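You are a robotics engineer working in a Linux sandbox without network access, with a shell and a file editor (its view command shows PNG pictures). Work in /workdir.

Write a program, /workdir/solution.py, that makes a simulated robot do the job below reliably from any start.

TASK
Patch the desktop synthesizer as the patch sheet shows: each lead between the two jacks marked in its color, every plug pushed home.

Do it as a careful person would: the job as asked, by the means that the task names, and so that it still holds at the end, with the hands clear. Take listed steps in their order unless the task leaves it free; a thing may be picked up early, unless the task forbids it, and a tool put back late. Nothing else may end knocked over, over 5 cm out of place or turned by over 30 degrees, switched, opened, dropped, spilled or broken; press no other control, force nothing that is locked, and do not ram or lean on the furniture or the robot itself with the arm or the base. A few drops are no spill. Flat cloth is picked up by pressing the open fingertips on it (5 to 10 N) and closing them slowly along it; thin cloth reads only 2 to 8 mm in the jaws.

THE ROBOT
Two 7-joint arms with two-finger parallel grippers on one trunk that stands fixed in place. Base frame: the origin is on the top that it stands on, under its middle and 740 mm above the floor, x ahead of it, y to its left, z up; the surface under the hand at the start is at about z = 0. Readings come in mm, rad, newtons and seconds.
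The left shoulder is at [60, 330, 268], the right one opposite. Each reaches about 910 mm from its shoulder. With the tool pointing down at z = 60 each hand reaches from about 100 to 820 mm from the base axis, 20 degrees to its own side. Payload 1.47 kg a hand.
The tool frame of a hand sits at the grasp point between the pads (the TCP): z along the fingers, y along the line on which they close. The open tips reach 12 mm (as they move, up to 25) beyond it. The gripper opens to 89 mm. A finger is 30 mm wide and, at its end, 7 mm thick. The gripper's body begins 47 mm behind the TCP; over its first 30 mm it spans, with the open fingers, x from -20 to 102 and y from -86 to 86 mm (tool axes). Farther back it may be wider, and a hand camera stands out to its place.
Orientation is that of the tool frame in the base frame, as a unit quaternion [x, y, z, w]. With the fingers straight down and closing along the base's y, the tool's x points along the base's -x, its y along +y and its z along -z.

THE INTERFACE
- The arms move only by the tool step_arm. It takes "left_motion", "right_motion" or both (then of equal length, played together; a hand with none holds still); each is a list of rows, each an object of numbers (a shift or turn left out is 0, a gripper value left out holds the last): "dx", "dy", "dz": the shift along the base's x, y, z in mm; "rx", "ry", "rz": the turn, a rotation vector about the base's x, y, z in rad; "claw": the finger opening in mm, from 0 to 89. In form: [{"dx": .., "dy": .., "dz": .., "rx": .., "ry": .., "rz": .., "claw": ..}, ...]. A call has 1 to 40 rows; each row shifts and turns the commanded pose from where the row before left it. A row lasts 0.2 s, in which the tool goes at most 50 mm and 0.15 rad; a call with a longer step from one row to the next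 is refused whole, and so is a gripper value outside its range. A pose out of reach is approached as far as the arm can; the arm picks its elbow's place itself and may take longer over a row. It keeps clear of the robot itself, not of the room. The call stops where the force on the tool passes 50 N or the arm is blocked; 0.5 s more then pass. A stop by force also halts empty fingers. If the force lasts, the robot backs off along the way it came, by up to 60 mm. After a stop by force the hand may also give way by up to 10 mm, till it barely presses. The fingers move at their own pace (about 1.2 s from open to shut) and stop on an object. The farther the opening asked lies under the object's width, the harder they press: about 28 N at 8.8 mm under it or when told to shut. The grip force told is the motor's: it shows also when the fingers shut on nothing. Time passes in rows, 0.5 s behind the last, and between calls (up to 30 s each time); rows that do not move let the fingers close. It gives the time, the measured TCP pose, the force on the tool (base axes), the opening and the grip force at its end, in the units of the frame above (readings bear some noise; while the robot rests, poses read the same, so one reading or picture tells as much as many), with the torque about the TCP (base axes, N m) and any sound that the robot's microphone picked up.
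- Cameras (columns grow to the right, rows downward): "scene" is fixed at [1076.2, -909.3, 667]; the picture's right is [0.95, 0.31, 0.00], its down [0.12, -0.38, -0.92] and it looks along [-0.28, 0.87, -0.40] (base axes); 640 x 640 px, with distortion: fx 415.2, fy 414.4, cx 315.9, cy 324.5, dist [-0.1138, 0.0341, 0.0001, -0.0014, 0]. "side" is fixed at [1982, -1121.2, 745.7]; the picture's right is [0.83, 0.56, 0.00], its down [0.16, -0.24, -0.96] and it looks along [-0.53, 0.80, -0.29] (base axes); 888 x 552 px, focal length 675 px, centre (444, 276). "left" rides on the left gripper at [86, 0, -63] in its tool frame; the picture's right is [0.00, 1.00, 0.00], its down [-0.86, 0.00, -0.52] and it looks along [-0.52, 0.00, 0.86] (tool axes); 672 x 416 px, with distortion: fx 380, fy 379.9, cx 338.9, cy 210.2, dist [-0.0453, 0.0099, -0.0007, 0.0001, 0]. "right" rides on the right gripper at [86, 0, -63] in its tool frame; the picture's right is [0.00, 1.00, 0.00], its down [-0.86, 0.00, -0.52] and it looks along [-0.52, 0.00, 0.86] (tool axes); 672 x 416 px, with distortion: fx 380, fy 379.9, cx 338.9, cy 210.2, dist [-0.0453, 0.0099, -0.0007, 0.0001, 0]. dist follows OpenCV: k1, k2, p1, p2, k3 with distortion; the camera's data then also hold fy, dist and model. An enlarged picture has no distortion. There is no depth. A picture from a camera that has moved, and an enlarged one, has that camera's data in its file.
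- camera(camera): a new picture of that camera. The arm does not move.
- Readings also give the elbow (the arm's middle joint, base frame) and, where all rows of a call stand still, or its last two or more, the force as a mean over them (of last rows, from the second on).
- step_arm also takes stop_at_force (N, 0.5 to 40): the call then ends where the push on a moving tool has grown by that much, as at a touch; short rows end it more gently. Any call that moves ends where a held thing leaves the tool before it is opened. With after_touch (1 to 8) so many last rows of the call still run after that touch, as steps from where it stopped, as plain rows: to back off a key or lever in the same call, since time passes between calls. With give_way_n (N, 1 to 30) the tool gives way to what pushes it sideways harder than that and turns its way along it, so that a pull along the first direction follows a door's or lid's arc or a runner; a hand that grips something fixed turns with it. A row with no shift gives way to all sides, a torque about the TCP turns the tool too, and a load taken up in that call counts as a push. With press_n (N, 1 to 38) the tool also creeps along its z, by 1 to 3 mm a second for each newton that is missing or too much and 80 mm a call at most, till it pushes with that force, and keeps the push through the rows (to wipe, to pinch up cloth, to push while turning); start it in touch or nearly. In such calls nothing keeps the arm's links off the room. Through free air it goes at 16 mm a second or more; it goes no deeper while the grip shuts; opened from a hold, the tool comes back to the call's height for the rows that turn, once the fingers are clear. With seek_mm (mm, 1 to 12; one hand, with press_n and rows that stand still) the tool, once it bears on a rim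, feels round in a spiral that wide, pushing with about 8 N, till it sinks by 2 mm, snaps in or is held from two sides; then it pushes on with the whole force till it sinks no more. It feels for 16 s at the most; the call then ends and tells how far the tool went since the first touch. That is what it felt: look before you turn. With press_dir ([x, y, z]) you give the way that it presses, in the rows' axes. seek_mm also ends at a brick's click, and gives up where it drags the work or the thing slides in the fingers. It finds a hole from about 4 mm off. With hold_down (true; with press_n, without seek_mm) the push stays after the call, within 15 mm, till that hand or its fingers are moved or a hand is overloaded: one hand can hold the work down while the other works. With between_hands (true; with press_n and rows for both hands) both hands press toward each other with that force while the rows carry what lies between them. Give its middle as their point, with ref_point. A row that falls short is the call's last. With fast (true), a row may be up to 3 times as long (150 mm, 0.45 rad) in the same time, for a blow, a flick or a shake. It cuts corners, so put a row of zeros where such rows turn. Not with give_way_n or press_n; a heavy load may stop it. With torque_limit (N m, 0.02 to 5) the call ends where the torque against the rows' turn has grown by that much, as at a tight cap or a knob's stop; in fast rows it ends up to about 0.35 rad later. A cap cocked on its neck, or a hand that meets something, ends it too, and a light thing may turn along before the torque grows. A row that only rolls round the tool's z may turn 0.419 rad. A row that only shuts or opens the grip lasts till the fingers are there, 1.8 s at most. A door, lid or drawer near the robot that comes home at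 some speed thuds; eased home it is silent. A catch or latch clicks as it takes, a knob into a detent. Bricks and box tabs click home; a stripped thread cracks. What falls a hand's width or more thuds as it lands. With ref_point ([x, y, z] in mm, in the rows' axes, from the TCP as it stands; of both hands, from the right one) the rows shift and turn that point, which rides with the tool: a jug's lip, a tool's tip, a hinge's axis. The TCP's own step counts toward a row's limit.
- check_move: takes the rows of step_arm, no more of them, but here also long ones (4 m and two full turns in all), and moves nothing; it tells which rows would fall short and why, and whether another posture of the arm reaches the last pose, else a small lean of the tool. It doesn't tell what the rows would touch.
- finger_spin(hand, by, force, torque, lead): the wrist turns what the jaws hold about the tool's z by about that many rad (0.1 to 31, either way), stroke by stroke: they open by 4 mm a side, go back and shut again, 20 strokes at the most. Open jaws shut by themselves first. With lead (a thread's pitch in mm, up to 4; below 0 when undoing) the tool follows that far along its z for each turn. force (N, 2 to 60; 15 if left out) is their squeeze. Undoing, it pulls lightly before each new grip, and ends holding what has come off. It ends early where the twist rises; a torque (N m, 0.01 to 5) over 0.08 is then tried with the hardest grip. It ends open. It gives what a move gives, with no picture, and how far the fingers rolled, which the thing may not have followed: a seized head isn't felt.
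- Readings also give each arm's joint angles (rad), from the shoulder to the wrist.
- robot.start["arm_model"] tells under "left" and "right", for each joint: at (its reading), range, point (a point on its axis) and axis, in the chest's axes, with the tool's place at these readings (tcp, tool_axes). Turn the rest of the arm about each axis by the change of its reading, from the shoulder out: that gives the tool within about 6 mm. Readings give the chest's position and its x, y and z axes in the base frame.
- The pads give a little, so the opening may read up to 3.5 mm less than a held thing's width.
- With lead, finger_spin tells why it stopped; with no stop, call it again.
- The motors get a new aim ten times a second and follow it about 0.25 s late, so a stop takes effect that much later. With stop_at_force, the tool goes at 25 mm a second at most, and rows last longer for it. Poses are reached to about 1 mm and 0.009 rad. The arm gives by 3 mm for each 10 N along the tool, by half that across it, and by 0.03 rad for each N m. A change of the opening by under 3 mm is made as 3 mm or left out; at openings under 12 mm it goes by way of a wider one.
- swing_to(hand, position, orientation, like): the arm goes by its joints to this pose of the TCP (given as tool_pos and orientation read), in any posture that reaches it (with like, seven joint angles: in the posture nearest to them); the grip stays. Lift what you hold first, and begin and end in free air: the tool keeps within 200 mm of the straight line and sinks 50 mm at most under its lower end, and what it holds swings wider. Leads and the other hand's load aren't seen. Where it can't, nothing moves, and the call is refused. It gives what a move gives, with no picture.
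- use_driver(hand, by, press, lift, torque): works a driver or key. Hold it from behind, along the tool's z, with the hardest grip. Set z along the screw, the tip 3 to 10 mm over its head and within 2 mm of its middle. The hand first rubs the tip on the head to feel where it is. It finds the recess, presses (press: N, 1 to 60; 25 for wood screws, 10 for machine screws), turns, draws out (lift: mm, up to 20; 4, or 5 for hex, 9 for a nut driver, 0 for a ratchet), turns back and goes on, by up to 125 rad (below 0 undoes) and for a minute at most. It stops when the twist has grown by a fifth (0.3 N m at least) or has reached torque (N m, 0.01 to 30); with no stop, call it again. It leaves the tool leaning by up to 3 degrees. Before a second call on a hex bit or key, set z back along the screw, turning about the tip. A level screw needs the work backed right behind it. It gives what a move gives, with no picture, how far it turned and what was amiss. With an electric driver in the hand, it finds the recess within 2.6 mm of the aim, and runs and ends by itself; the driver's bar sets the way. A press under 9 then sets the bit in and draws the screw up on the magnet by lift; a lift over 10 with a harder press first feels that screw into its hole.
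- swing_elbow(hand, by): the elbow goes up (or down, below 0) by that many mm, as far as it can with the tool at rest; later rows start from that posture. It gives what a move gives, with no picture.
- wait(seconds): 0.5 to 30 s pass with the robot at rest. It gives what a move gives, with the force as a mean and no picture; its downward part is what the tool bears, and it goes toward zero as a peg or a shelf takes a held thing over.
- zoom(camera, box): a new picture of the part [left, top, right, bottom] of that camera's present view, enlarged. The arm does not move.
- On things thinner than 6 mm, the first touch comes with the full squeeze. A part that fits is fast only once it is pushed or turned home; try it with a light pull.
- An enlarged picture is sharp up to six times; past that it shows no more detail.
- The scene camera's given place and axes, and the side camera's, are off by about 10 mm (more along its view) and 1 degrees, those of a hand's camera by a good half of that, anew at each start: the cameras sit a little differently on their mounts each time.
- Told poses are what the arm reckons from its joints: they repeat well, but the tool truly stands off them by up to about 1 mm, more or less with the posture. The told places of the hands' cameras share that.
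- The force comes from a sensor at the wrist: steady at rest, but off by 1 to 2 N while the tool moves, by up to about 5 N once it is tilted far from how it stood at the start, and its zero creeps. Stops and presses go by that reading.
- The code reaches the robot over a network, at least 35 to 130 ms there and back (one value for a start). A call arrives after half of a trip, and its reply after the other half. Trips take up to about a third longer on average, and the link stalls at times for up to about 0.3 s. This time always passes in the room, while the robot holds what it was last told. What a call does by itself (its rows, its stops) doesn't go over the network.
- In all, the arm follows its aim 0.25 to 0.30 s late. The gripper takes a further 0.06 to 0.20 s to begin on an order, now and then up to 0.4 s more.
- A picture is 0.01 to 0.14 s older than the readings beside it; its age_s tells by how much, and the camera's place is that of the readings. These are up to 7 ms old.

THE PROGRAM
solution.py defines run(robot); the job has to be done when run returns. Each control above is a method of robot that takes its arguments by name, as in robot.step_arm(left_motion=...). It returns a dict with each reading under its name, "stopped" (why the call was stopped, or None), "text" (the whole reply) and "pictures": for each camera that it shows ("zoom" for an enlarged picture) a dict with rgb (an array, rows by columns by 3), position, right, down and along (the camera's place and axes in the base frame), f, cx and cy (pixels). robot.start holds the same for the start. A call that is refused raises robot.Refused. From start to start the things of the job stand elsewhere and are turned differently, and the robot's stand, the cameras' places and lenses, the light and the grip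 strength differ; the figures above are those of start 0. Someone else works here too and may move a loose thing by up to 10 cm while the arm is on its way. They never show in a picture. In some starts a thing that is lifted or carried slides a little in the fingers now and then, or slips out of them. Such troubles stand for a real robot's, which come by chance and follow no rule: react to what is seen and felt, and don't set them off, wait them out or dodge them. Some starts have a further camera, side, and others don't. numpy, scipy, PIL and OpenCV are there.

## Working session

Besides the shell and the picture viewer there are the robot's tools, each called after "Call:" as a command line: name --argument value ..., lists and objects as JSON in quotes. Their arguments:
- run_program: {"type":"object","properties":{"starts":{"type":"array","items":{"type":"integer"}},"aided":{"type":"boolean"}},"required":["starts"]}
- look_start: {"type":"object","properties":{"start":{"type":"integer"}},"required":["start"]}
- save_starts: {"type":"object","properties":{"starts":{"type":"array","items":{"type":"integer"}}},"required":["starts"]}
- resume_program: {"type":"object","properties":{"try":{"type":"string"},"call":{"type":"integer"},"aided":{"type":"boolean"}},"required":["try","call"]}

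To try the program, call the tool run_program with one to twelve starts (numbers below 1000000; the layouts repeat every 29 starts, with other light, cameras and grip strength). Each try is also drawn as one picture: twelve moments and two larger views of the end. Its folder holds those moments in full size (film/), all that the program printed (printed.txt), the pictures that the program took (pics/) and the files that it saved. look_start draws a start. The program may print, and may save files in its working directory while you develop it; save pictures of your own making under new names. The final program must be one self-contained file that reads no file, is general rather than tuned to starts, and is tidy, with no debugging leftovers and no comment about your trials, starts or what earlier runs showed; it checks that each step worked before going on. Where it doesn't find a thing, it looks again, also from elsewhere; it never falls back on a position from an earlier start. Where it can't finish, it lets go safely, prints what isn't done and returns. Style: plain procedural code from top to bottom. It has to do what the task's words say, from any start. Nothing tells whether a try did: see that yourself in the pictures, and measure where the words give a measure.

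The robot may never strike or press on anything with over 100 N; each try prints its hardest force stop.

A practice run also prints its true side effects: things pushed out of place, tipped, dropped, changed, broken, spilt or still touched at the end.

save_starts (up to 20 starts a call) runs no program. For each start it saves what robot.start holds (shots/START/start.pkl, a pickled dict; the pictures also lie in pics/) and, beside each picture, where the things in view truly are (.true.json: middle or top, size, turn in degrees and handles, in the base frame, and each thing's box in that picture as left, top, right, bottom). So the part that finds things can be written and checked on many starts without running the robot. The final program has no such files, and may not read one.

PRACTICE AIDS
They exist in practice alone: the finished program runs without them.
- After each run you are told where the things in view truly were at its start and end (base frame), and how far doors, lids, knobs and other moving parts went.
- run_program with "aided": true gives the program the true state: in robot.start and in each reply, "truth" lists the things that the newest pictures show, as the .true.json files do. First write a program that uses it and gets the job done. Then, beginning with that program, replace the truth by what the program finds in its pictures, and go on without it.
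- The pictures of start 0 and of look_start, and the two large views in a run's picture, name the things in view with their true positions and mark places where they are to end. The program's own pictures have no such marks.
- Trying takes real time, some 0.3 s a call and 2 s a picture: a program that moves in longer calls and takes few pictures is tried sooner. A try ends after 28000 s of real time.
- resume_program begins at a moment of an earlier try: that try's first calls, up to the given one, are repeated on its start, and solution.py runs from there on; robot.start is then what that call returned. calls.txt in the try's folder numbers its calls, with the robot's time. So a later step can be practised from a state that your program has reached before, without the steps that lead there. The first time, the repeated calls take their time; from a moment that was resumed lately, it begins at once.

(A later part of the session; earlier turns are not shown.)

```bash
cd /workdir && cat src/a_head.py src/b_arm.py src/c_move.py
```

```text
"""Patch the desktop synthesizer as its patch sheet shows.

Lengths are in mm.  The synthesizer's frame has u along the modules and v toward its back.
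"""
from collections import namedtuple
from itertools import combinations, product
from types import SimpleNamespace

import cv2
import numpy as np
from scipy.optimize import least_squares, linear_sum_assignment
from scipy.spatial.transform import Rotation

HANDS = ("left", "right")
UP = np.array([0.0, 0.0, 1.0])

# The synthesizer: eight modules side by side, with their jacks as (name, u, v).
MODULES = [("CLOCK", "HALF", None, "OUT"), ("STEPS", "CLOCK", "GATE", "PITCH"),
           ("VOICE", "PITCH", "PULSE", "RAMP"), ("SHAPER", "GATE", None, "OUT"),
           ("FILTER", "IN", "SWEEP", "OUT"), ("AMP", "IN", "LEVEL", "OUT"),
           ("WOBBLE", "RATE", None, "OUT"), ("DELAY", "IN", None, "OUT")]
MODULE_RGB = np.array([(215, 210, 205), (30, 30, 32), (205, 170, 100), (215, 210, 205),
                       (135, 30, 30), (30, 30, 32), (30, 110, 120), (160, 180, 200)], float)
JACK_SLOTS = [(module, row) for module in range(8) for row in range(3) if MODULES[module][row + 1]]
JACK_NAMES = [MODULES[module][0] + " " + MODULES[module][row + 1] for module, row in JACK_SLOTS]
JACKS = np.array([(-200 + 54 * module + 22 * (row == 1), 8 - 32 * row, 0) for module, row in JACK_SLOTS], float)
SYNTH_HALF = np.array([225.0, 80.0])
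PANEL_HEIGHT = 50.0
KNOB_V, KNOB_RADIUS, KNOB_HEIGHT = 41.0, 7.5, 12.0  # two on each module, 13 mm from its middle

# The sheet on its easel, and where on its face the panel is drawn.
SHEET_HALF_WIDTH, SHEET_DEPTH, SHEET_HEIGHT = 210.0, 156.0, 265.0
SHEET_LEAN = np.radians(60)
DRAWING_SCALE, DRAWING_MIDDLE = 0.921, 211.0

# The colours of dots and leads, as shares of the paper's white.
COLOURS = dict(red=(0.75, 0.13, 0.07), orange=(0.95, 0.49, 0.06), yellow=(0.98, 0.87, 0.07),
               green=(0.18, 0.70, 0.24), blue=(0.14, 0.38, 0.90), purple=(0.48, 0.20, 0.72),
               pink=(0.95, 0.49, 0.72), white=(1.0, 1.0, 1.0))
UNMARKED = (0.13, 0.12, 0.10)
BACKGROUNDS = [(0.79, 0.67, 0.50), (0.79, 0.62, 0.38), (0.18, 0.18, 0.19), (0.1, 0.1, 0.1)]  # wood, its shade, felt, black

# A lead: a cable between two plugs.  A plug's point is where it is gripped, its axis points to its tip.
CABLE_LENGTH, TRACE_STEP, LEAST_HEIGHT = 250.0, 8.0, 6.0
BARREL_RADIUS, PIN_RADIUS, PIN_LENGTH, POINT_TO_TIP, POINT_TO_CABLE = 5.5, 1.75, 14.0, 27.0, 22.0
LEAD_LENGTH = CABLE_LENGTH + 2 * POINT_TO_CABLE
LOOSE_END_REACH, LOOSE_END_DIP = 215.0, np.radians(17)  # how the other plug lies when one is seated
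HANGS_BEHIND, HANGS_BELOW = 65.0, 285.0  # where its tip hangs from the fingertips
BOARD_HEIGHT, BOARD_LENGTH, BOARD_MARGINS = 8.5, 370.0, (38.0, 13.0)  # beyond a plug's point, and beside it

# Points of the tool, and a held plug's tilt from the fingers' way: as picked (each with a cost), and once it stands.
FINGERTIPS, PINCH, PINCH_TO_TIP = np.array([0.0, 0.0, 25.0]), np.array([-11.0, 0.0, 22.0]), 32.0
GRIP_TILTS, UPRIGHT_TILT = ((np.radians(55), 0.0), (np.radians(66), 1.0)), np.radians(20)
ROLLS = (0.0, 0.3, -0.3, 0.6, -0.6)  # of a grip round the plug
JACK_YAWS = np.radians(np.arange(0, 360, 20))
HOPELESS = 8.0

# An arm as capsules (link, from, to, radius), for the right arm upright, from its shoulder.
ARM_CAPSULES = [
    (0, (0, 0, -268), (0, 0, -240), 62), (0, (0, 0, -215), (0, 0, -110), 52), (1, (0, 0, -75), (0, 0, -35), 50),
    (1, (0, -18, 0), (0, 70, 0), 52), (2, (0, 72, 35), (0, 72, 100), 54), (2, (0, 35, 107), (0, -10, 115), 52),
    (3, (0, 0, 155), (0, 0, 200), 48), (3, (17, 0, 231), (35, 0, 262), 48), (3, (52, 25, 293), (52, -70, 293), 48),
    (4, (33, -78, 318), (-25, -78, 395), 46), (4, (-25, -39, 402), (-25, 0, 410), 46),
    (5, (-25, 0, 445), (-25, 0, 510), 45), (5, (-25, -35, 540), (-25, -70, 590), 38),
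    (6, (-25, -65, 635), (-25, 35, 635), 42), (6, (-63, 0, 635), (-101, 0, 615), 42),
    (6, (-101, 0, 650), (-101, 0, 730), 44)]
# A nearly shut gripper with its camera, as spheres (x, y, z, radius) in the tool frame.
FINGER_SPHERES = [(x, y, z, 7.5) for x in (-7.5, 7.5) for y in (-11, 11) for z in (16, 3, -10)]
FINGER_SPHERES += [(x, y, 23.2, 1.5) for x in (-13.5, 13.5) for y in (-15, 15)]
GRIPPER_SPHERES = [(0, -18, -28, 17), (0, 18, -28, 17), (0, -22, -64, 26), (0, 22, -64, 26), (0, -18, -95, 32),
                   (0, 18, -95, 32), (0, 0, -130, 44), (-44, 0, -98, 26), (89, 0, -79, 22), (60, 0, -102, 13)]
MAST_SPHERES = [(0, 0, 30, 48)] + [(-105 * k / 22, 0, 35 * k, 26) for k in range(2, 22)] + [(-105, 0, 770, 65)]
FOOT_RADIUS = 63.0
LINK_MARGIN, GRIPPER_MARGIN, LIMIT_MARGIN = 14.0, 4.0, 0.07
SELF_MARGIN, FINGER_SWEEP = 16.0, 10.0  # the robot keeps about this far from itself, and farther beside its fingers
CLUTTER_HEIGHT = 98.0
ARCH_HEIGHT, HOVER_HEIGHT = 190.0, 215.0
PARKED = np.array([0.8, -0.1, -1.7, 1.7, 0.1, 1.44, 0.0])  # high up and out to the arm's own side

SEARCH_PLACES = [(-300, -70), (300, -70), (0, -170), (0, 0), (-300, -280), (300, -280), (-450, 60), (450, 60)]  # u, v
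ESCAPES = [(-30, 0), (-30, 0), (0, 35), (0, -70), (80, 35), (0, 40), (-40, -80), (-40, 40), (0, 0)]  # ahead, aside
PLAIN, FAINT = 0.65, 0.3  # how well a seated plug shows
OPENING = 19.0
FIRM_WIDTH = 10.75  # a narrower grip has only the barrel's upper side
LEAST_ON_PLUG, LEAST_ON_CABLE = 9.0, 1.0  # a narrower grip has lost it

Station = namedtuple("Station", "place yaw lean roll", defaults=[0.0, 0.0])  # the fingertips and the tool's angles
S = SimpleNamespace()  # what the program knows so far


class Setback(Exception):
    """A step did not work."""


# ---------------------------------------------------------------- geometry

def unit(v):
    return v / (np.linalg.norm(v, axis=-1, keepdims=True) + 1e-12)


def turn(vector):
    return Rotation.from_rotvec(vector).as_matrix()


def heading(yaw):
    return np.stack([np.cos(yaw), np.sin(yaw), np.zeros_like(yaw, float)], -1)


def yaw_of(v):
    return np.arctan2(v[..., 1], v[..., 0])


def wrap(angle):
    return (angle + np.pi) % (2 * np.pi) - np.pi


def frame(origin, yaw):
    return SimpleNamespace(origin=np.array(origin, float), yaw=yaw, axes=turn(UP * yaw))


def to_base(f, points):
    return np.asarray(points, float) @ f.axes.T + f.origin


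def to_frame(f, points):
    return (np.asarray(points, float) - f.origin) @ f.axes


def tool_axes(yaw, lean, roll=0.0):
    """Fingers down, camera toward yaw; a positive lean points the fingers toward the camera's side."""
    return Rotation.from_euler("ZXY", [yaw, roll, -lean]).as_matrix() * [1, -1, -1]


def between(start, end, step=20.0, step_angle=0.08):
    """Poses (position, axes) in even steps from start (left out) to end."""
    shift = end[0] - start[0]
    spin = Rotation.from_matrix(end[1] @ start[1].T).as_rotvec()
    n = int(max(1, np.ceil(np.linalg.norm(shift) / step), np.ceil(np.linalg.norm(spin) / step_angle)))
    return [(start[0] + shift * k / n, turn(spin * k / n) @ start[1]) for k in range(1, n + 1)]


def shifted(pose, shift):
    return pose[0] + shift, pose[1]


# ---------------------------------------------------------------- arm model

def make_arm(start, hand):
    """The arm's joint axes and its covering spheres, for all joints at zero."""
    model = start["arm_model"][hand]
    chest_axes, chest = np.array(start["chest axes"], float), np.array(start["chest position"], float)
    arm = SimpleNamespace(hand=hand, limits=np.array(model["range"]),
                          points=np.array(model["point"]) @ chest_axes + chest,
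                          axes=unit(np.array(model["axis"]) @ chest_axes))
    turns, shifts = link_frames(arm, -np.array(model["at"]))
    turns, shifts = turns[0], shifts[0]
    arm.points = np.einsum("kij,kj->ki", turns[:7], arm.points) + shifts[:7]
    arm.axes = np.einsum("kij,kj->ki", turns[:7], arm.axes)
    arm.tcp = turns[7] @ (np.array(model["tcp"]) @ chest_axes + chest) + shifts[7]
    arm.tool = Rotation.from_matrix(turns[7] @ (np.array(model["tool_axes"]) @ chest_axes).T).as_matrix()
    mirror = np.array([1, 1 if hand == "right" else -1, 1])
    spheres = []
    for link, a, b, radius in ARM_CAPSULES:
        count = int(np.ceil(np.linalg.norm(np.subtract(b, a)) / 40)) + 1
        margin = LINK_MARGIN if link > 2 else GRIPPER_MARGIN
        spheres += [(link, *(arm.points[0] + mirror * p), radius, margin, 0) for p in np.linspace(a, b, count)]
    for group, margin in ((GRIPPER_SPHERES, GRIPPER_MARGIN), (FINGER_SPHERES, 0)):
        spheres += [(7, *(arm.tcp + arm.tool @ s[:3]), s[3], margin, FINGER_SWEEP * (s[1] != 0)) for s in group]
    spheres = np.array(spheres)
    arm.link, arm.centres = spheres[:, 0].astype(int), spheres[:, 1:4]
    arm.radius = spheres[:, 4]
    arm.padded, arm.shy = arm.radius + spheres[:, 5], arm.radius + spheres[:, 6] + SELF_MARGIN
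    arm.moving = (arm.link > 1) | (np.linalg.norm((arm.centres - arm.points[0])[:, :2], axis=1) > 30)
    return arm


def link_frames(arm, q):
    """Turns and shifts of the base and the seven links, for each row of joint angles."""
    q = np.atleast_2d(q)
    cross = np.cross(np.eye(3), arm.axes[:, None])
    joint = (np.eye(3) + np.sin(q)[..., None, None] * cross + (1 - np.cos(q))[..., None, None] * (cross @ cross))
    turns, shifts = np.empty((len(q), 8, 3, 3)), np.zeros((len(q), 8, 3))
    turns[:, 0] = np.eye(3)
    for k in range(7):
        turns[:, k + 1] = turns[:, k] @ joint[:, k]
        shifts[:, k + 1] = shifts[:, k] + (turns[:, k] - turns[:, k + 1]) @ arm.points[k]
    return turns, shifts


def tool_pose(arm, q):
    turns, shifts = link_frames(arm, q)
    return turns[0, 7] @ arm.tcp + shifts[0, 7], turns[0, 7] @ arm.tool


def solve_joints(arm, q, pose, rounds):
    """Least joint motion from each row of q to the pose; also tells which rows got there."""
    q = np.array(np.atleast_2d(q), float)
    for left in range(rounds, -1, -1):
        turns, shifts = link_frames(arm, q)
        tcp = turns[:, 7] @ arm.tcp + shifts[:, 7]
        spin = Rotation.from_matrix(pose[1] @ (turns[:, 7] @ arm.tool).transpose(0, 2, 1)).as_rotvec()
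        error = np.c_[(pose[0] - tcp) / 300, spin]
        if left == 0 or np.abs(error).max() < 1e-3:
            return q, np.abs(error).max(1) < 4e-3
        axes = np.einsum("nkij,kj->nki", turns[:, :7], arm.axes)
        points = np.einsum("nkij,kj->nki", turns[:, :7], arm.points) + shifts[:, :7]
        jacobian = np.concatenate([np.cross(axes, tcp[:, None] - points) / 300, axes], 2)
        gram = jacobian.transpose(0, 2, 1) @ jacobian + 1e-4 * np.eye(6)
        step = (jacobian @ np.linalg.solve(gram, error[..., None]))[..., 0]
        step *= np.minimum(1, 0.35 / (np.abs(step).max(1, keepdims=True) + 1e-9))
        q = np.clip(q + step, arm.limits[:, 0], arm.limits[:, 1])


def sphere_centres(arm, q):
    turns, shifts = link_frames(arm, q)
    return np.einsum("nkij,kj->nki", turns[:, arm.link], arm.centres) + shifts[:, arm.link]


def pair_distances(a, b):
    squares = (a ** 2).sum(-1)[..., :, None] + (b ** 2).sum(-1)[..., None, :] - 2 * a @ np.swapaxes(b, -1, -2)
    return np.sqrt(np.maximum(squares, 0))


def box_distance(points, low, high):
    outside = np.maximum(np.array(low) - points, points - np.array(high))
    return np.linalg.norm(np.maximum(outside, 0), axis=-1) + np.minimum(outside.max(-1), 0)


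def sheet_distance(points):
    p = to_frame(S.sheet, points)
    face = p[..., 2] * np.cos(SHEET_LEAN) - p[..., 1] * np.sin(SHEET_LEAN)
    return np.maximum(face, box_distance(p, (-SHEET_HALF_WIDTH, -4, -50),
                                         (SHEET_HALF_WIDTH, SHEET_DEPTH, SHEET_HEIGHT))) - 6


def room_at(points):
    """Distance from points to the nearest thing that stands on the table."""
    posts = np.array(MAST_SPHERES, float)
    room = (pair_distances(points, posts[:, :3]) - posts[:, 3]).min(-1)
    if S.synth is not None:
        p = to_frame(S.synth, points)
        room = np.minimum(room, box_distance(p, (*-SYNTH_HALF, -99), (*SYNTH_HALF, 0)))
        from_middle = np.abs(p[..., 0] + 189 - 54 * np.clip((p[..., 0] + 216) // 54, 0, 7))
        from_knob = np.hypot(from_middle - 13, p[..., 1] - KNOB_V) - KNOB_RADIUS
        room = np.minimum(room, np.maximum(from_knob, p[..., 2] - KNOB_HEIGHT) - 1)
        for jack in S.seated:
            room = np.minimum(room, box_distance(p, JACKS[jack], JACKS[jack] + 32 * UP) - 6.5)
    return room if S.sheet is None else np.minimum(room, sheet_distance(points))


def clearance(arm, q, other=None, floor=0.0):
    """Room left round the arm in each posture, with the other arm as it stands or in the posture given."""
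    centres = sphere_centres(arm, q)[:, arm.moving]
    link, radius = arm.link[arm.moving], arm.radius[arm.moving]
    lowest = np.select([link == 7, link > 2], [floor, max(floor, CLUTTER_HEIGHT)], 0)
    room = np.minimum(centres[..., 2] - lowest, room_at(centres)) - arm.padded[arm.moving]
    other_arm = S.arms[other_hand(arm.hand)]
    others = sphere_centres(other_arm, joints(other_arm.hand) if other is None else other)[0]
    apart = (pair_distances(centres, others) - other_arm.radius - 4).min(-1)
    far = link >= 5
    column = pair_distances(centres[:, far], arm.centres[~arm.moving]) - arm.radius[~arm.moving]
    apart[:, far] = np.minimum(apart[:, far], column.min(-1))
    for outer, inner in ((far, link <= 2), (link == 7, (link == 3) | (link == 4))):
        own = pair_distances(centres[:, outer], centres[:, inner]) - radius[inner]
        apart[:, outer] = np.minimum(apart[:, outer], own.min(-1))
    return np.minimum(room, apart - arm.shy[arm.moving]).min(1)


def limit_margin(arm, q):
    return np.minimum(q - arm.limits[:, 0], arm.limits[:, 1] - q).min(-1)


def first_guesses(arm, positions, count):
    """Postures to start solving from: count different ones for each run of positions."""
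    seeds = np.random.default_rng(0).uniform([-1.3, -0.6, -1.3, 0.9, -0.8, 0.5, 0], [1.3, 1.0, 1.3, 2.7, 0.8, 2.0, 0], (count, 7))
    seeds[:, 6] = np.linspace(-2.6, 2.6, count)
    seeds = np.tile(seeds, (len(positions) // count, 1))
    seeds[:, 0] += yaw_of(positions - arm.points[0]) * np.sign(arm.axes[0, 2])
    return seeds


def postures(arm, pose, other=None, floor=0.0, count=48):
    """Clear, elbow-up postures that reach the pose, the roomiest first."""
    q, reached = solve_joints(arm, first_guesses(arm, np.tile(pose[0], (count, 1)), count), pose, 30)
    q = q[reached & (limit_margin(arm, q) > 0.12) & (q[:, 5] > 0.2)]
    if len(q):
        q = q[clearance(arm, q, other, floor) > 0]
    return q[np.argsort(awkwardness(arm, q))] if len(q) else q


def awkwardness(arm, q):
    """Grows as the elbow hangs, the shoulder turns to the front, or a joint nears a limit or a singular pose."""
    turns, shifts = link_frames(arm, q)
    elbow = turns[:, 3] @ arm.points[3] + shifts[:, 3]
    return (np.interp(limit_margin(arm, q), (0, 0.15, 0.7), (4, 1.1, 0)) + (560 - elbow[:, 2]) / 300
            + np.maximum(0, 0.6 - np.abs(q[:, 5])) * 2 + 0.1 * q[:, 4] ** 2 + 0.03 * q[:, 2] ** 2
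            + np.maximum(0, 0.3 - q[:, 0]) * 0.5)


# ---------------------------------------------------------------- moving

def other_hand(hand):
    return HANDS[hand == "left"]


def joints(hand):
    return np.array(S.reading[hand + "_joint angles"], float)


def pose_now(hand):
    return (np.array(S.reading[hand + "_tool_pos"], float),
            Rotation.from_quat(S.reading[hand + "_orientation"]).as_matrix())


def force_now(hand):
    return np.array(S.reading[hand + "_wrist_force"], float)


def ask(name, **arguments):
    """Call the robot, and keep in mind what it has heard."""
    reply = getattr(S.robot, name)(**arguments)
    S.heard |= {sound for sound in ("snap", "pop") if sound in reply["text"].partition("heard")[2]}
    return reply


def command(name, **arguments):
    S.reading = ask(name, **arguments)
    return S.reading


def step_rows(hand, rows, **options):
    """Play rows; tells why they were stopped, or None."""
    for first in range(0, len(rows), 40):
        if command("step_arm", **{hand + "_motion": rows[first:first + 40]}, **options)["stopped"]:
            return S.reading["stopped"]
    return None


def set_grip(hand, opening):
    step_rows(hand, [{"claw": float(opening)}])


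def rows_along(path):
    return [dict(zip(("dx", "dy", "dz", "rx", "ry", "rz"),
                     np.r_[b[0] - a[0], Rotation.from_matrix(b[1] @ a[1].T).as_rotvec()].tolist()))
            for a, b in zip(path, path[1:])]


def glide(hand, poses, step=25.0, **options):
    """Move the tool along straight lines through the poses; tells why it was stopped, or None."""
    path = [pose_now(hand)]
    for pose in poses:
        path += between(path[-1], pose, step, min(0.12, step / 150))
    return step_rows(hand, rows_along(path), **options)


def falls_short(hand, way, ends):
    """Whether the robot itself finds that the hand would not follow the poses of the way and then those of its ends."""
    rows = rows_along([pose_now(hand), *way[::len(way) // 36 + 1], *ends])
    try:
        told = ask("check_move", **{hand + "_motion": rows})["text"]
    except S.robot.Refused:
        return False
    note_if("fall short" in told, "check", len(rows), told[-150:])
    return "fall short" in told


def find_route(arm, start, goal, floor, seed):
    """Joint postures from start to goal with clear straight moves between them (two random trees)."""
    ends = clearance(arm, [start, goal], floor=floor)
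    least = min(0.0, ends.min() - 3)

    def clear(a, b):
        count = int(np.abs(b - a).max() / 0.04) + 2
        return clearance(arm, np.linspace(a, b, count), floor=floor).min() >= least

    if clear(start, goal):
        return [goal]
    random = np.random.default_rng(seed)
    low = np.maximum(np.minimum(start, goal) - 1.0, arm.limits[:, 0] + 0.1)
    high = np.minimum(np.maximum(start, goal) + 1.0, arm.limits[:, 1] - 0.1)
    trees = [[[start]], [[goal]]]
    for attempt in range(500):
        grown, met = trees[attempt % 2], trees[1 - attempt % 2]
        aim = random.uniform(low, high)
        branch = min(grown, key=lambda b: np.linalg.norm(b[-1] - aim))
        node = branch[-1] + (aim - branch[-1]) * min(1, 0.7 / np.linalg.norm(aim - branch[-1]))
        if not clear(branch[-1], node):
            continue
        grown.append(branch + [node])
        facing = min(met, key=lambda b: np.linalg.norm(b[-1] - node))
        if clear(node, facing[-1]):
            route = (grown[-1] + facing[::-1])[::1 - 2 * (attempt % 2)]
            short, at = [], 0
            while at < len(route) - 1:
                at = next(k for k in range(len(route) - 1, at, -1) if k == at + 1 or clear(route[at], route[k]))
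                short.append(route[at])
            return short
    return None


def swing(hand, goal):
    """One straight move of the joints, in pieces short enough for swing_to."""
    arm, start = S.arms[hand], joints(hand)
    pieces = int(np.ceil((np.abs(goal - start) / [0.35, 0.28, 0.4, 0.35, 0.5, 0.4, 0.7]).max()))
    for q in np.linspace(start, goal, pieces + 1)[1:]:
        if not (swing_piece(hand, q) or swing_piece(hand, (joints(hand) + q) / 2) and swing_piece(hand, q)):
            pose = tool_pose(arm, q)
            if glide(hand, [pose]) or np.linalg.norm(pose_now(hand)[0] - pose[0]) > 20:
                raise Setback("the arm does not go that way")


def swing_piece(hand, q):
    """Tells whether the robot agreed to go to the posture."""
    position, axes = tool_pose(S.arms[hand], q)
    try:
        command("swing_to", hand=hand, position=position.tolist(),
                orientation=Rotation.from_matrix(axes).as_quat().tolist(), like=q.tolist())
    except S.robot.Refused:
        note("refused", (10 * joints(hand)).round(), (10 * q).round())
        return False
    if S.reading["stopped"]:
        raise Setback("a swing was stopped: " + S.reading["stopped"])
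    return True


def travel(hand, goal, floor=None):
    """Take the empty hand through free air to a posture; the robot may choose another that reaches the same pose."""
    for seed in range(3):
        route = find_route(S.arms[hand], joints(hand), goal, floor or S.free_height, seed)
        if route is None:
            continue
        try:
            for q in route:
                swing(hand, q)
            if np.abs(joints(hand) - goal).max() < 0.35:
                return
        except Setback as setback:
            print("Trying another way:", setback)
    if len(between(pose_now(hand), tool_pose(S.arms[hand], goal))) > 1:
        raise Setback("no free way for the %s arm" % hand)


def travel_to_pose(hand, pose, floor=None):
    """Take the empty hand to a pose in a comfortable posture near its present one; tells whether there is one."""
    arm = S.arms[hand]
    options = postures(arm, pose, floor=floor or S.free_height)
    if len(options):
        cost = awkwardness(arm, options) + 0.25 * np.linalg.norm(options - joints(hand), axis=1)
        travel(hand, options[cost.argmin()], floor)
    return len(options) > 0


def park(hand):
    if np.abs(joints(hand) - PARKED).max() > 0.35:
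        travel(hand, PARKED)
```

```bash
cd /workdir && cat src/j_handle.py
```

```text
# ---------------------------------------------------------------- handling a plug

def go_along(hand, way, step=25.0, **options):
    """Move along the stations; anything that stops the hand is a setback."""
    stopped = glide(hand, [station_pose(station) for station in way], step, **options)
    if stopped:
        raise Setback("the hand was stopped: " + stopped)


def nearest_station(hand, way):
    here = station_now(hand)
    return int(np.argmin([np.linalg.norm(s.place - here.place) + 60 * abs(wrap(s.yaw - here.yaw)) for s in way]))


def has_reached(hand, station):
    return np.linalg.norm(station_now(hand).place - station.place) < 8


def feel_along(hand, way):
    """Move slowly along the stations, heeding any pull of a cable; a second stop is a setback."""
    if glide(hand, [station_pose(station) for station in way], 12, stop_at_force=4.5) or not has_reached(hand, way[-1]):
        note_stop("felt", hand, nearest_station(hand, way), len(way))
        check_grip(hand)
        go_along(hand, way[nearest_station(hand, way):], 12, stop_at_force=4.5)


def check_place(hand, station, mark):
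    """The arm may stop short without a word; then the place that is marked is shunned from now on."""
    if not has_reached(hand, station):
        note("short", S.reading["text"][:300])
        S.mishaps.append((hand, mark, HOPELESS, 0.3))
        raise Setback("the arm did not get there")


def can_follow(hand, way):
    return len(follow(hand, present_track(hand), way)[0]) > 0


def settle(hand, pose, tolerance):
    """Correct what is left of the way to a pose close by."""
    for _ in range(4):
        if np.linalg.norm(pose_now(hand)[0] - pose[0]) > tolerance:
            glide(hand, [pose], 4)


def grip_width(hand):
    return S.reading[hand + "_grip_width"]


def check_grip(hand, least=None):
    if not (least or S.least_width) < grip_width(hand) < 2 * BARREL_RADIUS + 2:
        raise Setback("the fingers have no good hold of the plug (%.1f mm)" % grip_width(hand))


def pick_up(taking, least):
    """The fingertips go down round the barrel, or till they feel what it lies on; deeper if the hold is poor."""
    hand, pick, above = taking.hand, taking.pick, lifted(taking.pick, 18)
    go_along(hand, way_through(hand, [station_now(hand), raised(pick, HOVER_HEIGHT), above]), 35)
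    command("wait", seconds=0.5)
    settle(hand, station_pose(above), 1.2)
    check_place(hand, above, pick)
    for deeper in (0, 2):
        pose = station_pose(lifted(pick, -deeper))
        touched = glide(hand, [pose], 3, stop_at_force=4)
        if touched:
            note("touched at", (pose_now(hand)[0] - pose[0]))
            glide(hand, [shifted(pose_now(hand), UP)])
        else:
            settle(hand, pose, 0.8)
            check_place(hand, pick, pick)
        set_grip(hand, 0)
        note_held("picked", hand)
        width = grip_width(hand)
        if least < width < 2 * BARREL_RADIUS + 2:
            return
        set_grip(hand, OPENING)
        if touched:
            break
    S.missed.append(taking.plug.point)
    raise Setback("the fingers got no good hold of the plug (%.1f mm)" % width)


def aim(hand, jack):
    """Where the camera sees the jack, or else the panel round it, and a picture that shows the plug."""
    place = to_base(S.synth, JACKS[jack])
    view = close = held_picture(hand, place + 17 * heading(np.arange(8) * np.pi / 4))
    spots = {number: pixel for number, pixel in spot_jacks(view, S.synth, 8).items() if number == jack}
    if not spots:
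        view = look(hand)
        spots = fit_synth(view, S.synth, (12, 5))[1]
    if not spots:
        if spot_jacks(view, S.synth, 2.5) or max(plugs_shown([view], S.synth).values(), default=0) > PLAIN:
            note("blind")
            return place, close
        raise Setback("the jack is not where it was")
    offsets = []
    for number, pixel in spots.items():
        camera, sight = ray(view, pixel)
        offsets.append(camera + sight * (place[2] - camera[2]) / sight[2] - to_base(S.synth, JACKS[number]))
    offset = np.median(offsets, 0)
    note("hole offset", offset, len(spots))
    S.synth = frame(S.synth.origin + 0.3 * offset, S.synth.yaw)
    return place + offset, close


def pinch_now(hand):
    position, axes = pose_now(hand)
    return position + axes @ PINCH


def push_now(hand):
    return force_now(hand) - S.force_zero


def feel_tip(hand, hole, tilt, view):
    """Touch the panel beside the jack and look again: gives where the ball of the plug's tip is in the tool."""
    position, axes = pose_now(hand)
    beside = hole + 5 * axes[:, 1] - axes @ (PINCH + PINCH_TO_TIP * held_axis(tilt))
    glide(hand, [(np.r_[beside[:2], position[2] - 3], axes)], 4, stop_at_force=3)
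    if not glide(hand, [shifted(pose_now(hand), (hole[2] + 14 - pinch_now(hand)[2]) * UP)], 1.2, stop_at_force=2.5):
        raise Setback("the pin did not meet the panel")
    views = [view, held_picture(hand)]
    note_view("tip", *views, hole=hole, tilt=tilt)
    note_held("touch %.1f" % (pinch_now(hand) - hole)[2], hand)
    return find_tip(views, hole[2] + PIN_RADIUS, tilt)


def press_along(hand, shifts, force):
    step_rows(hand, [dict(dx=shift[0], dy=shift[1]) for shift in shifts],
              press_n=float(np.clip(force + S.force_zero[2], 1, force + 3)), press_dir=[0, 0, -1])
    check_grip(hand, 7)


def stand_up(hand, hole, yaw, ball, short):
    """Set the tip down just short of the jack's mouth and, pressing lightly, take the pinch over the jack.
    Tells whether the plug may stand now."""
    axes, ahead = pose_now(hand)[1], heading(yaw)
    reach, caught = (axes @ (ball - PINCH)) @ ahead, False
    glide(hand, [shifted(pose_now(hand), 4 * UP)], 4)
    for height in (3.5, 1.7, 0):
        glide(hand, [(hole - short * np.clip(reach / 15, 0, 1) * ahead + (PIN_RADIUS + height) * UP - axes @ ball, axes)], 3)
    for count in range(12):
        rest = (hole - pinch_now(hand)) @ ahead + (1.5 if caught else 0)
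        if count and (rest < 0.5 or not caught and reach - rest > 11):
            break
        steps = int(np.clip(np.ceil(rest), 1, 4))
        aside = caught * axes[:, 1] * np.clip(0.4 * push_now(hand) @ axes[:, 1], -1, 1)
        press_along(hand, [UP * 0] * (2 * (count == 0)) + [ahead * min(rest / steps, 1.0) + aside / steps] * steps, 2.7)
        caught = caught or push_now(hand) @ ahead < -2
        note_held("arc %s" % ((pinch_now(hand) - hole) @ np.c_[ahead, axes[:, 1], UP]), hand)
        if push_now(hand) @ ahead < -13:
            glide(hand, [shifted(pose_now(hand), -10 * ahead)], 4)
            raise Setback("the plug does not turn in the fingers")
    note("caught", caught, "sunk", np.linalg.norm(ball - PINCH) + PIN_RADIUS - (pinch_now(hand) - hole)[2])
    return caught or reach < 9


def rock_in(hand, yaw, level):
    """Rock the standing plug, pressing lightly, till the pinch has sunk to the level."""
    ways = np.c_[heading(yaw), pose_now(hand)[1][:, 1]]
    for shift in [0.8 * push_now(hand), *(ways @ way for way in ((-4, 0), (4, 3), (4, -3), (-4, -3), (0, 3)))]:
        if pinch_now(hand)[2] > level:
            press_along(hand, np.outer([0.5, 0.5, 0, 0], shift), 5)
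            note("  rock", level - pinch_now(hand)[2], push_now(hand))


def held_by_jack(hand):
    """Whether the plug, with the push taken off it, resists a small move to either side."""
    glide(hand, [shifted(pose_now(hand), push_now(hand).clip([-5, -5, 0], 8) * 0.55 + 0.5 * UP)], 3)
    side, pushes = pose_now(hand)[1][:, 1], []
    for way in (1.5, -3, 1.5):
        step_rows(hand, [dict(dx=way * side[0], dy=way * side[1])] * 2)
        pushes.append(push_now(hand) @ side)
    note("sideways", np.array(pushes))
    return pushes[1] - pushes[0] > 4.2


def press(hand, most, lowest):
    """Push down in steps, giving way sideways, till the plug snaps in and a little more; gives the hardest push."""
    snapped, waited, push, hardest = "snap" in S.heard, 0, push_now(hand), 0
    note("from", pinch_now(hand)[2] - lowest)
    while not (snapped and push[2] > 13) and waited < 4 and pinch_now(hand)[2] > lowest:
        down = np.clip(0.35 * ((17 if snapped else most) - push[2]), 0, 2.2)
        before = pinch_now(hand)[2]
        if step_rows(hand, [dict(dx=0.27 * push[0], dy=0.27 * push[1], dz=-down)]):
            hardest = most
            break
        waited += snapped or down < 1 and before - pinch_now(hand)[2] < 0.3
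        snapped, push = "snap" in S.heard, push_now(hand)
        hardest = max(hardest, push[2])
        note("  press", pinch_now(hand)[2] - lowest, push, snapped)
    for _ in range(2):
        push = push_now(hand)
        if np.linalg.norm(push) > 5:
            step_rows(hand, [dict(dx=0.15 * push[0], dy=0.15 * push[1], dz=0.27 * push[2])])
    return hardest


def find_jack(hand, jack, yaw):
    """Get the held plug to stand with its pin in the jack; gives the jack's place."""
    for short in (1, 3.5, 1, 2.5):
        go_along(hand, seating_stations(jack, yaw)[:1], 5, stop_at_force=6)
        check_grip(hand, FIRM_WIDTH - 0.3)
        hole, view = aim(hand, jack)
        S.force_zero = force_now(hand)
        ball = feel_tip(hand, hole, S.tilt, view)
        S.tilt = np.arctan2(*(ball - PINCH)[[0, 2]])
        if S.tilt > np.radians(75):
            raise Setback("the plug lies too flat in the fingers")
        if stand_up(hand, hole, yaw, ball, short):
            level = hole[2] + np.linalg.norm(ball - PINCH) + PIN_RADIUS - 4.5
            rock_in(hand, yaw, level)
            if held_by_jack(hand):
                return hole
            S.tilt = UPRIGHT_TILT if pinch_now(hand)[2] > level + 2 else S.tilt
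        glide(hand, [shifted(pose_now(hand), 14 * UP)], 5, stop_at_force=6)
    raise Setback("the pin did not find the jack")


def push_in(plan):
    """Put the held plug into the jack and press it home, with a new grip if it slides in the fingers.
    One that is blocked, as by a cable under it, is drawn out again.
    Tells whether it snapped in; if not, it sticks there all the same."""
    hand, S.trying = plan.taking.hand, plan.mark
    S.heard.discard("snap")
    hole = find_jack(hand, plan.jack, plan.yaw)
    press(hand, 30, hole[2] + 13)
    for height, enough in ((22, 38), (28, 38), (22, 0)):
        if "snap" in S.heard:
            break
        note_held("stuck", hand)
        set_grip(hand, OPENING)
        axes = tool_axes(plan.yaw, -UPRIGHT_TILT)
        glide(hand, [(hole + height * UP - axes @ [0, 0, 19], axes)], 3, stop_at_force=8)
        set_grip(hand, 0)
        check_grip(hand, 4)
        blocked = press(hand, 42, hole[2] + 13) >= enough and "snap" not in S.heard
        if blocked and not glide(hand, [shifted(pose_now(hand), 20 * UP)], 4, stop_at_force=7):
            raise Setback("the plug did not go home")
    return "snap" in S.heard


def let_go(hand):
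    """Open the fingers and rise from among the cables; where one holds the hand back, go down a little and aside."""
    set_grip(hand, OPENING)
    lowest = station_now(hand).place[2]
    for count, aside in enumerate(ESCAPES):
        here = station_now(hand)
        clear = raised(here, max(HOVER_HEIGHT, here.place[2] + 5))
        if not glide(hand, [station_pose(clear)], 4.5, stop_at_force=max(3, 3 * (count - 4))):
            break
        note_stop("hooked", hand, count)
        here = station_now(hand)
        below = raised(here, max(lowest, here.place[2] - 8))
        beside = below._replace(place=below.place + turn(UP * here.yaw)[:, :2] @ aside)
        glide(hand, [station_pose(below)], 4)
        glide(hand, [station_pose(beside)], 4, stop_at_force=3)


def carry(colour, plan):
    """Take the held plug along the plan's legs, letting a hanging lead come to rest between them."""
    hand, S.way_back, S.trailing = plan.taking.hand, [plan.taking.pick], False
    for count, leg in enumerate(plan.legs):
        S.way_back = S.way_back + leg
        if count:
            note_hang(plan)
            command("wait", seconds=2)
            S.lying[colour], S.trailing = plan.laid, True
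        feel_along(hand, leg)
        check_grip(hand)
        check_place(hand, leg[-1], plan.mark)
    note_far(plan)
    if plan.jack is None:
        glide(hand, [shifted(pose_now(hand), -25 * UP)], 5, stop_at_force=4)


def carry_out(colour, plan):
    hand, S.tilt, by_cable = plan.taking.hand, plan.taking.tilt, plan.taking.plug.beyond > 0
    S.least_width = LEAST_ON_CABLE if by_cable else LEAST_ON_PLUG
    S.way_back, S.trailing = [plan.taking.pick] * 2, False
    pick_up(plan.taking, S.least_width if plan.jack is None else FIRM_WIDTH)
    carry(colour, plan)
    if plan.jack is None:
        S.laid_at[colour].append(plan.laid[0].point)
        S.last_place[colour] = plan.laid[0].point
    else:
        S.snapped[plan.jack] = push_in(plan)
        S.seated[plan.jack] = colour
    S.lying[colour] = [] if by_cable else plan.laid
    let_go(hand)
    note_far(plan)


def carry_back(hand):
    """Take the held plug back the way it came, which also undoes what its cable has caught on, and set it down."""
    pick, way = S.way_back[0], S.way_back[1:]
    feel_along(hand, way[nearest_station(hand, way)::-1])
    glide(hand, [station_pose(lifted(pick, 3))], 4, stop_at_force=3)


def lay_aside(hand, colour):
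    """Lay the held plug of a trailing lead where it can be picked up well; gives the plugs as they then lie."""
    axis = pose_now(hand)[1] @ held_axis(max(S.tilt, 0.9))
    plug = SimpleNamespace(point=pinch_now(hand) + (PINCH_TO_TIP - POINT_TO_TIP) * axis, axis=axis, beyond=0)
    plan = plan_laying(colour, [SimpleNamespace(hand=hand, plug=plug, pick=station_now(hand), cost=0, tracks=present_track(hand))])
    if plan is None:
        return []
    carry(colour, plan)
    return plan.laid


def is_holding(hand):
    return LEAST_ON_CABLE < grip_width(hand) < OPENING - 3


def sink(hand):
    """Go down as far as there is room, so that what the fingers hold does not fall."""
    way = way_through(hand, [station_now(hand), raised(station_now(hand), 20)])
    while not can_follow(hand, way):
        way.pop()
    glide(hand, [station_pose(station) for station in way], 8, stop_at_force=3)


def put_down(hand, colour):
    """After a setback: lay down what the fingers may hold, and lift the hand clear."""
    laid = []
    try:
        if is_holding(hand):
            S.least_width = LEAST_ON_CABLE
            if np.linalg.norm(pinch_now(hand) - to_base(S.synth, JACKS), axis=1).min() < 45:
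                go_along(hand, [lifted(station_now(hand), 20)], 5, stop_at_force=6)
            laid = lay_aside(hand, colour) if S.trailing else []
            if not laid:
                carry_back(hand)
    except Setback as setback:
        print("While laying it down:", setback)
        if is_holding(hand):
            sink(hand)
    S.lying[colour] = laid
    let_go(hand)
```

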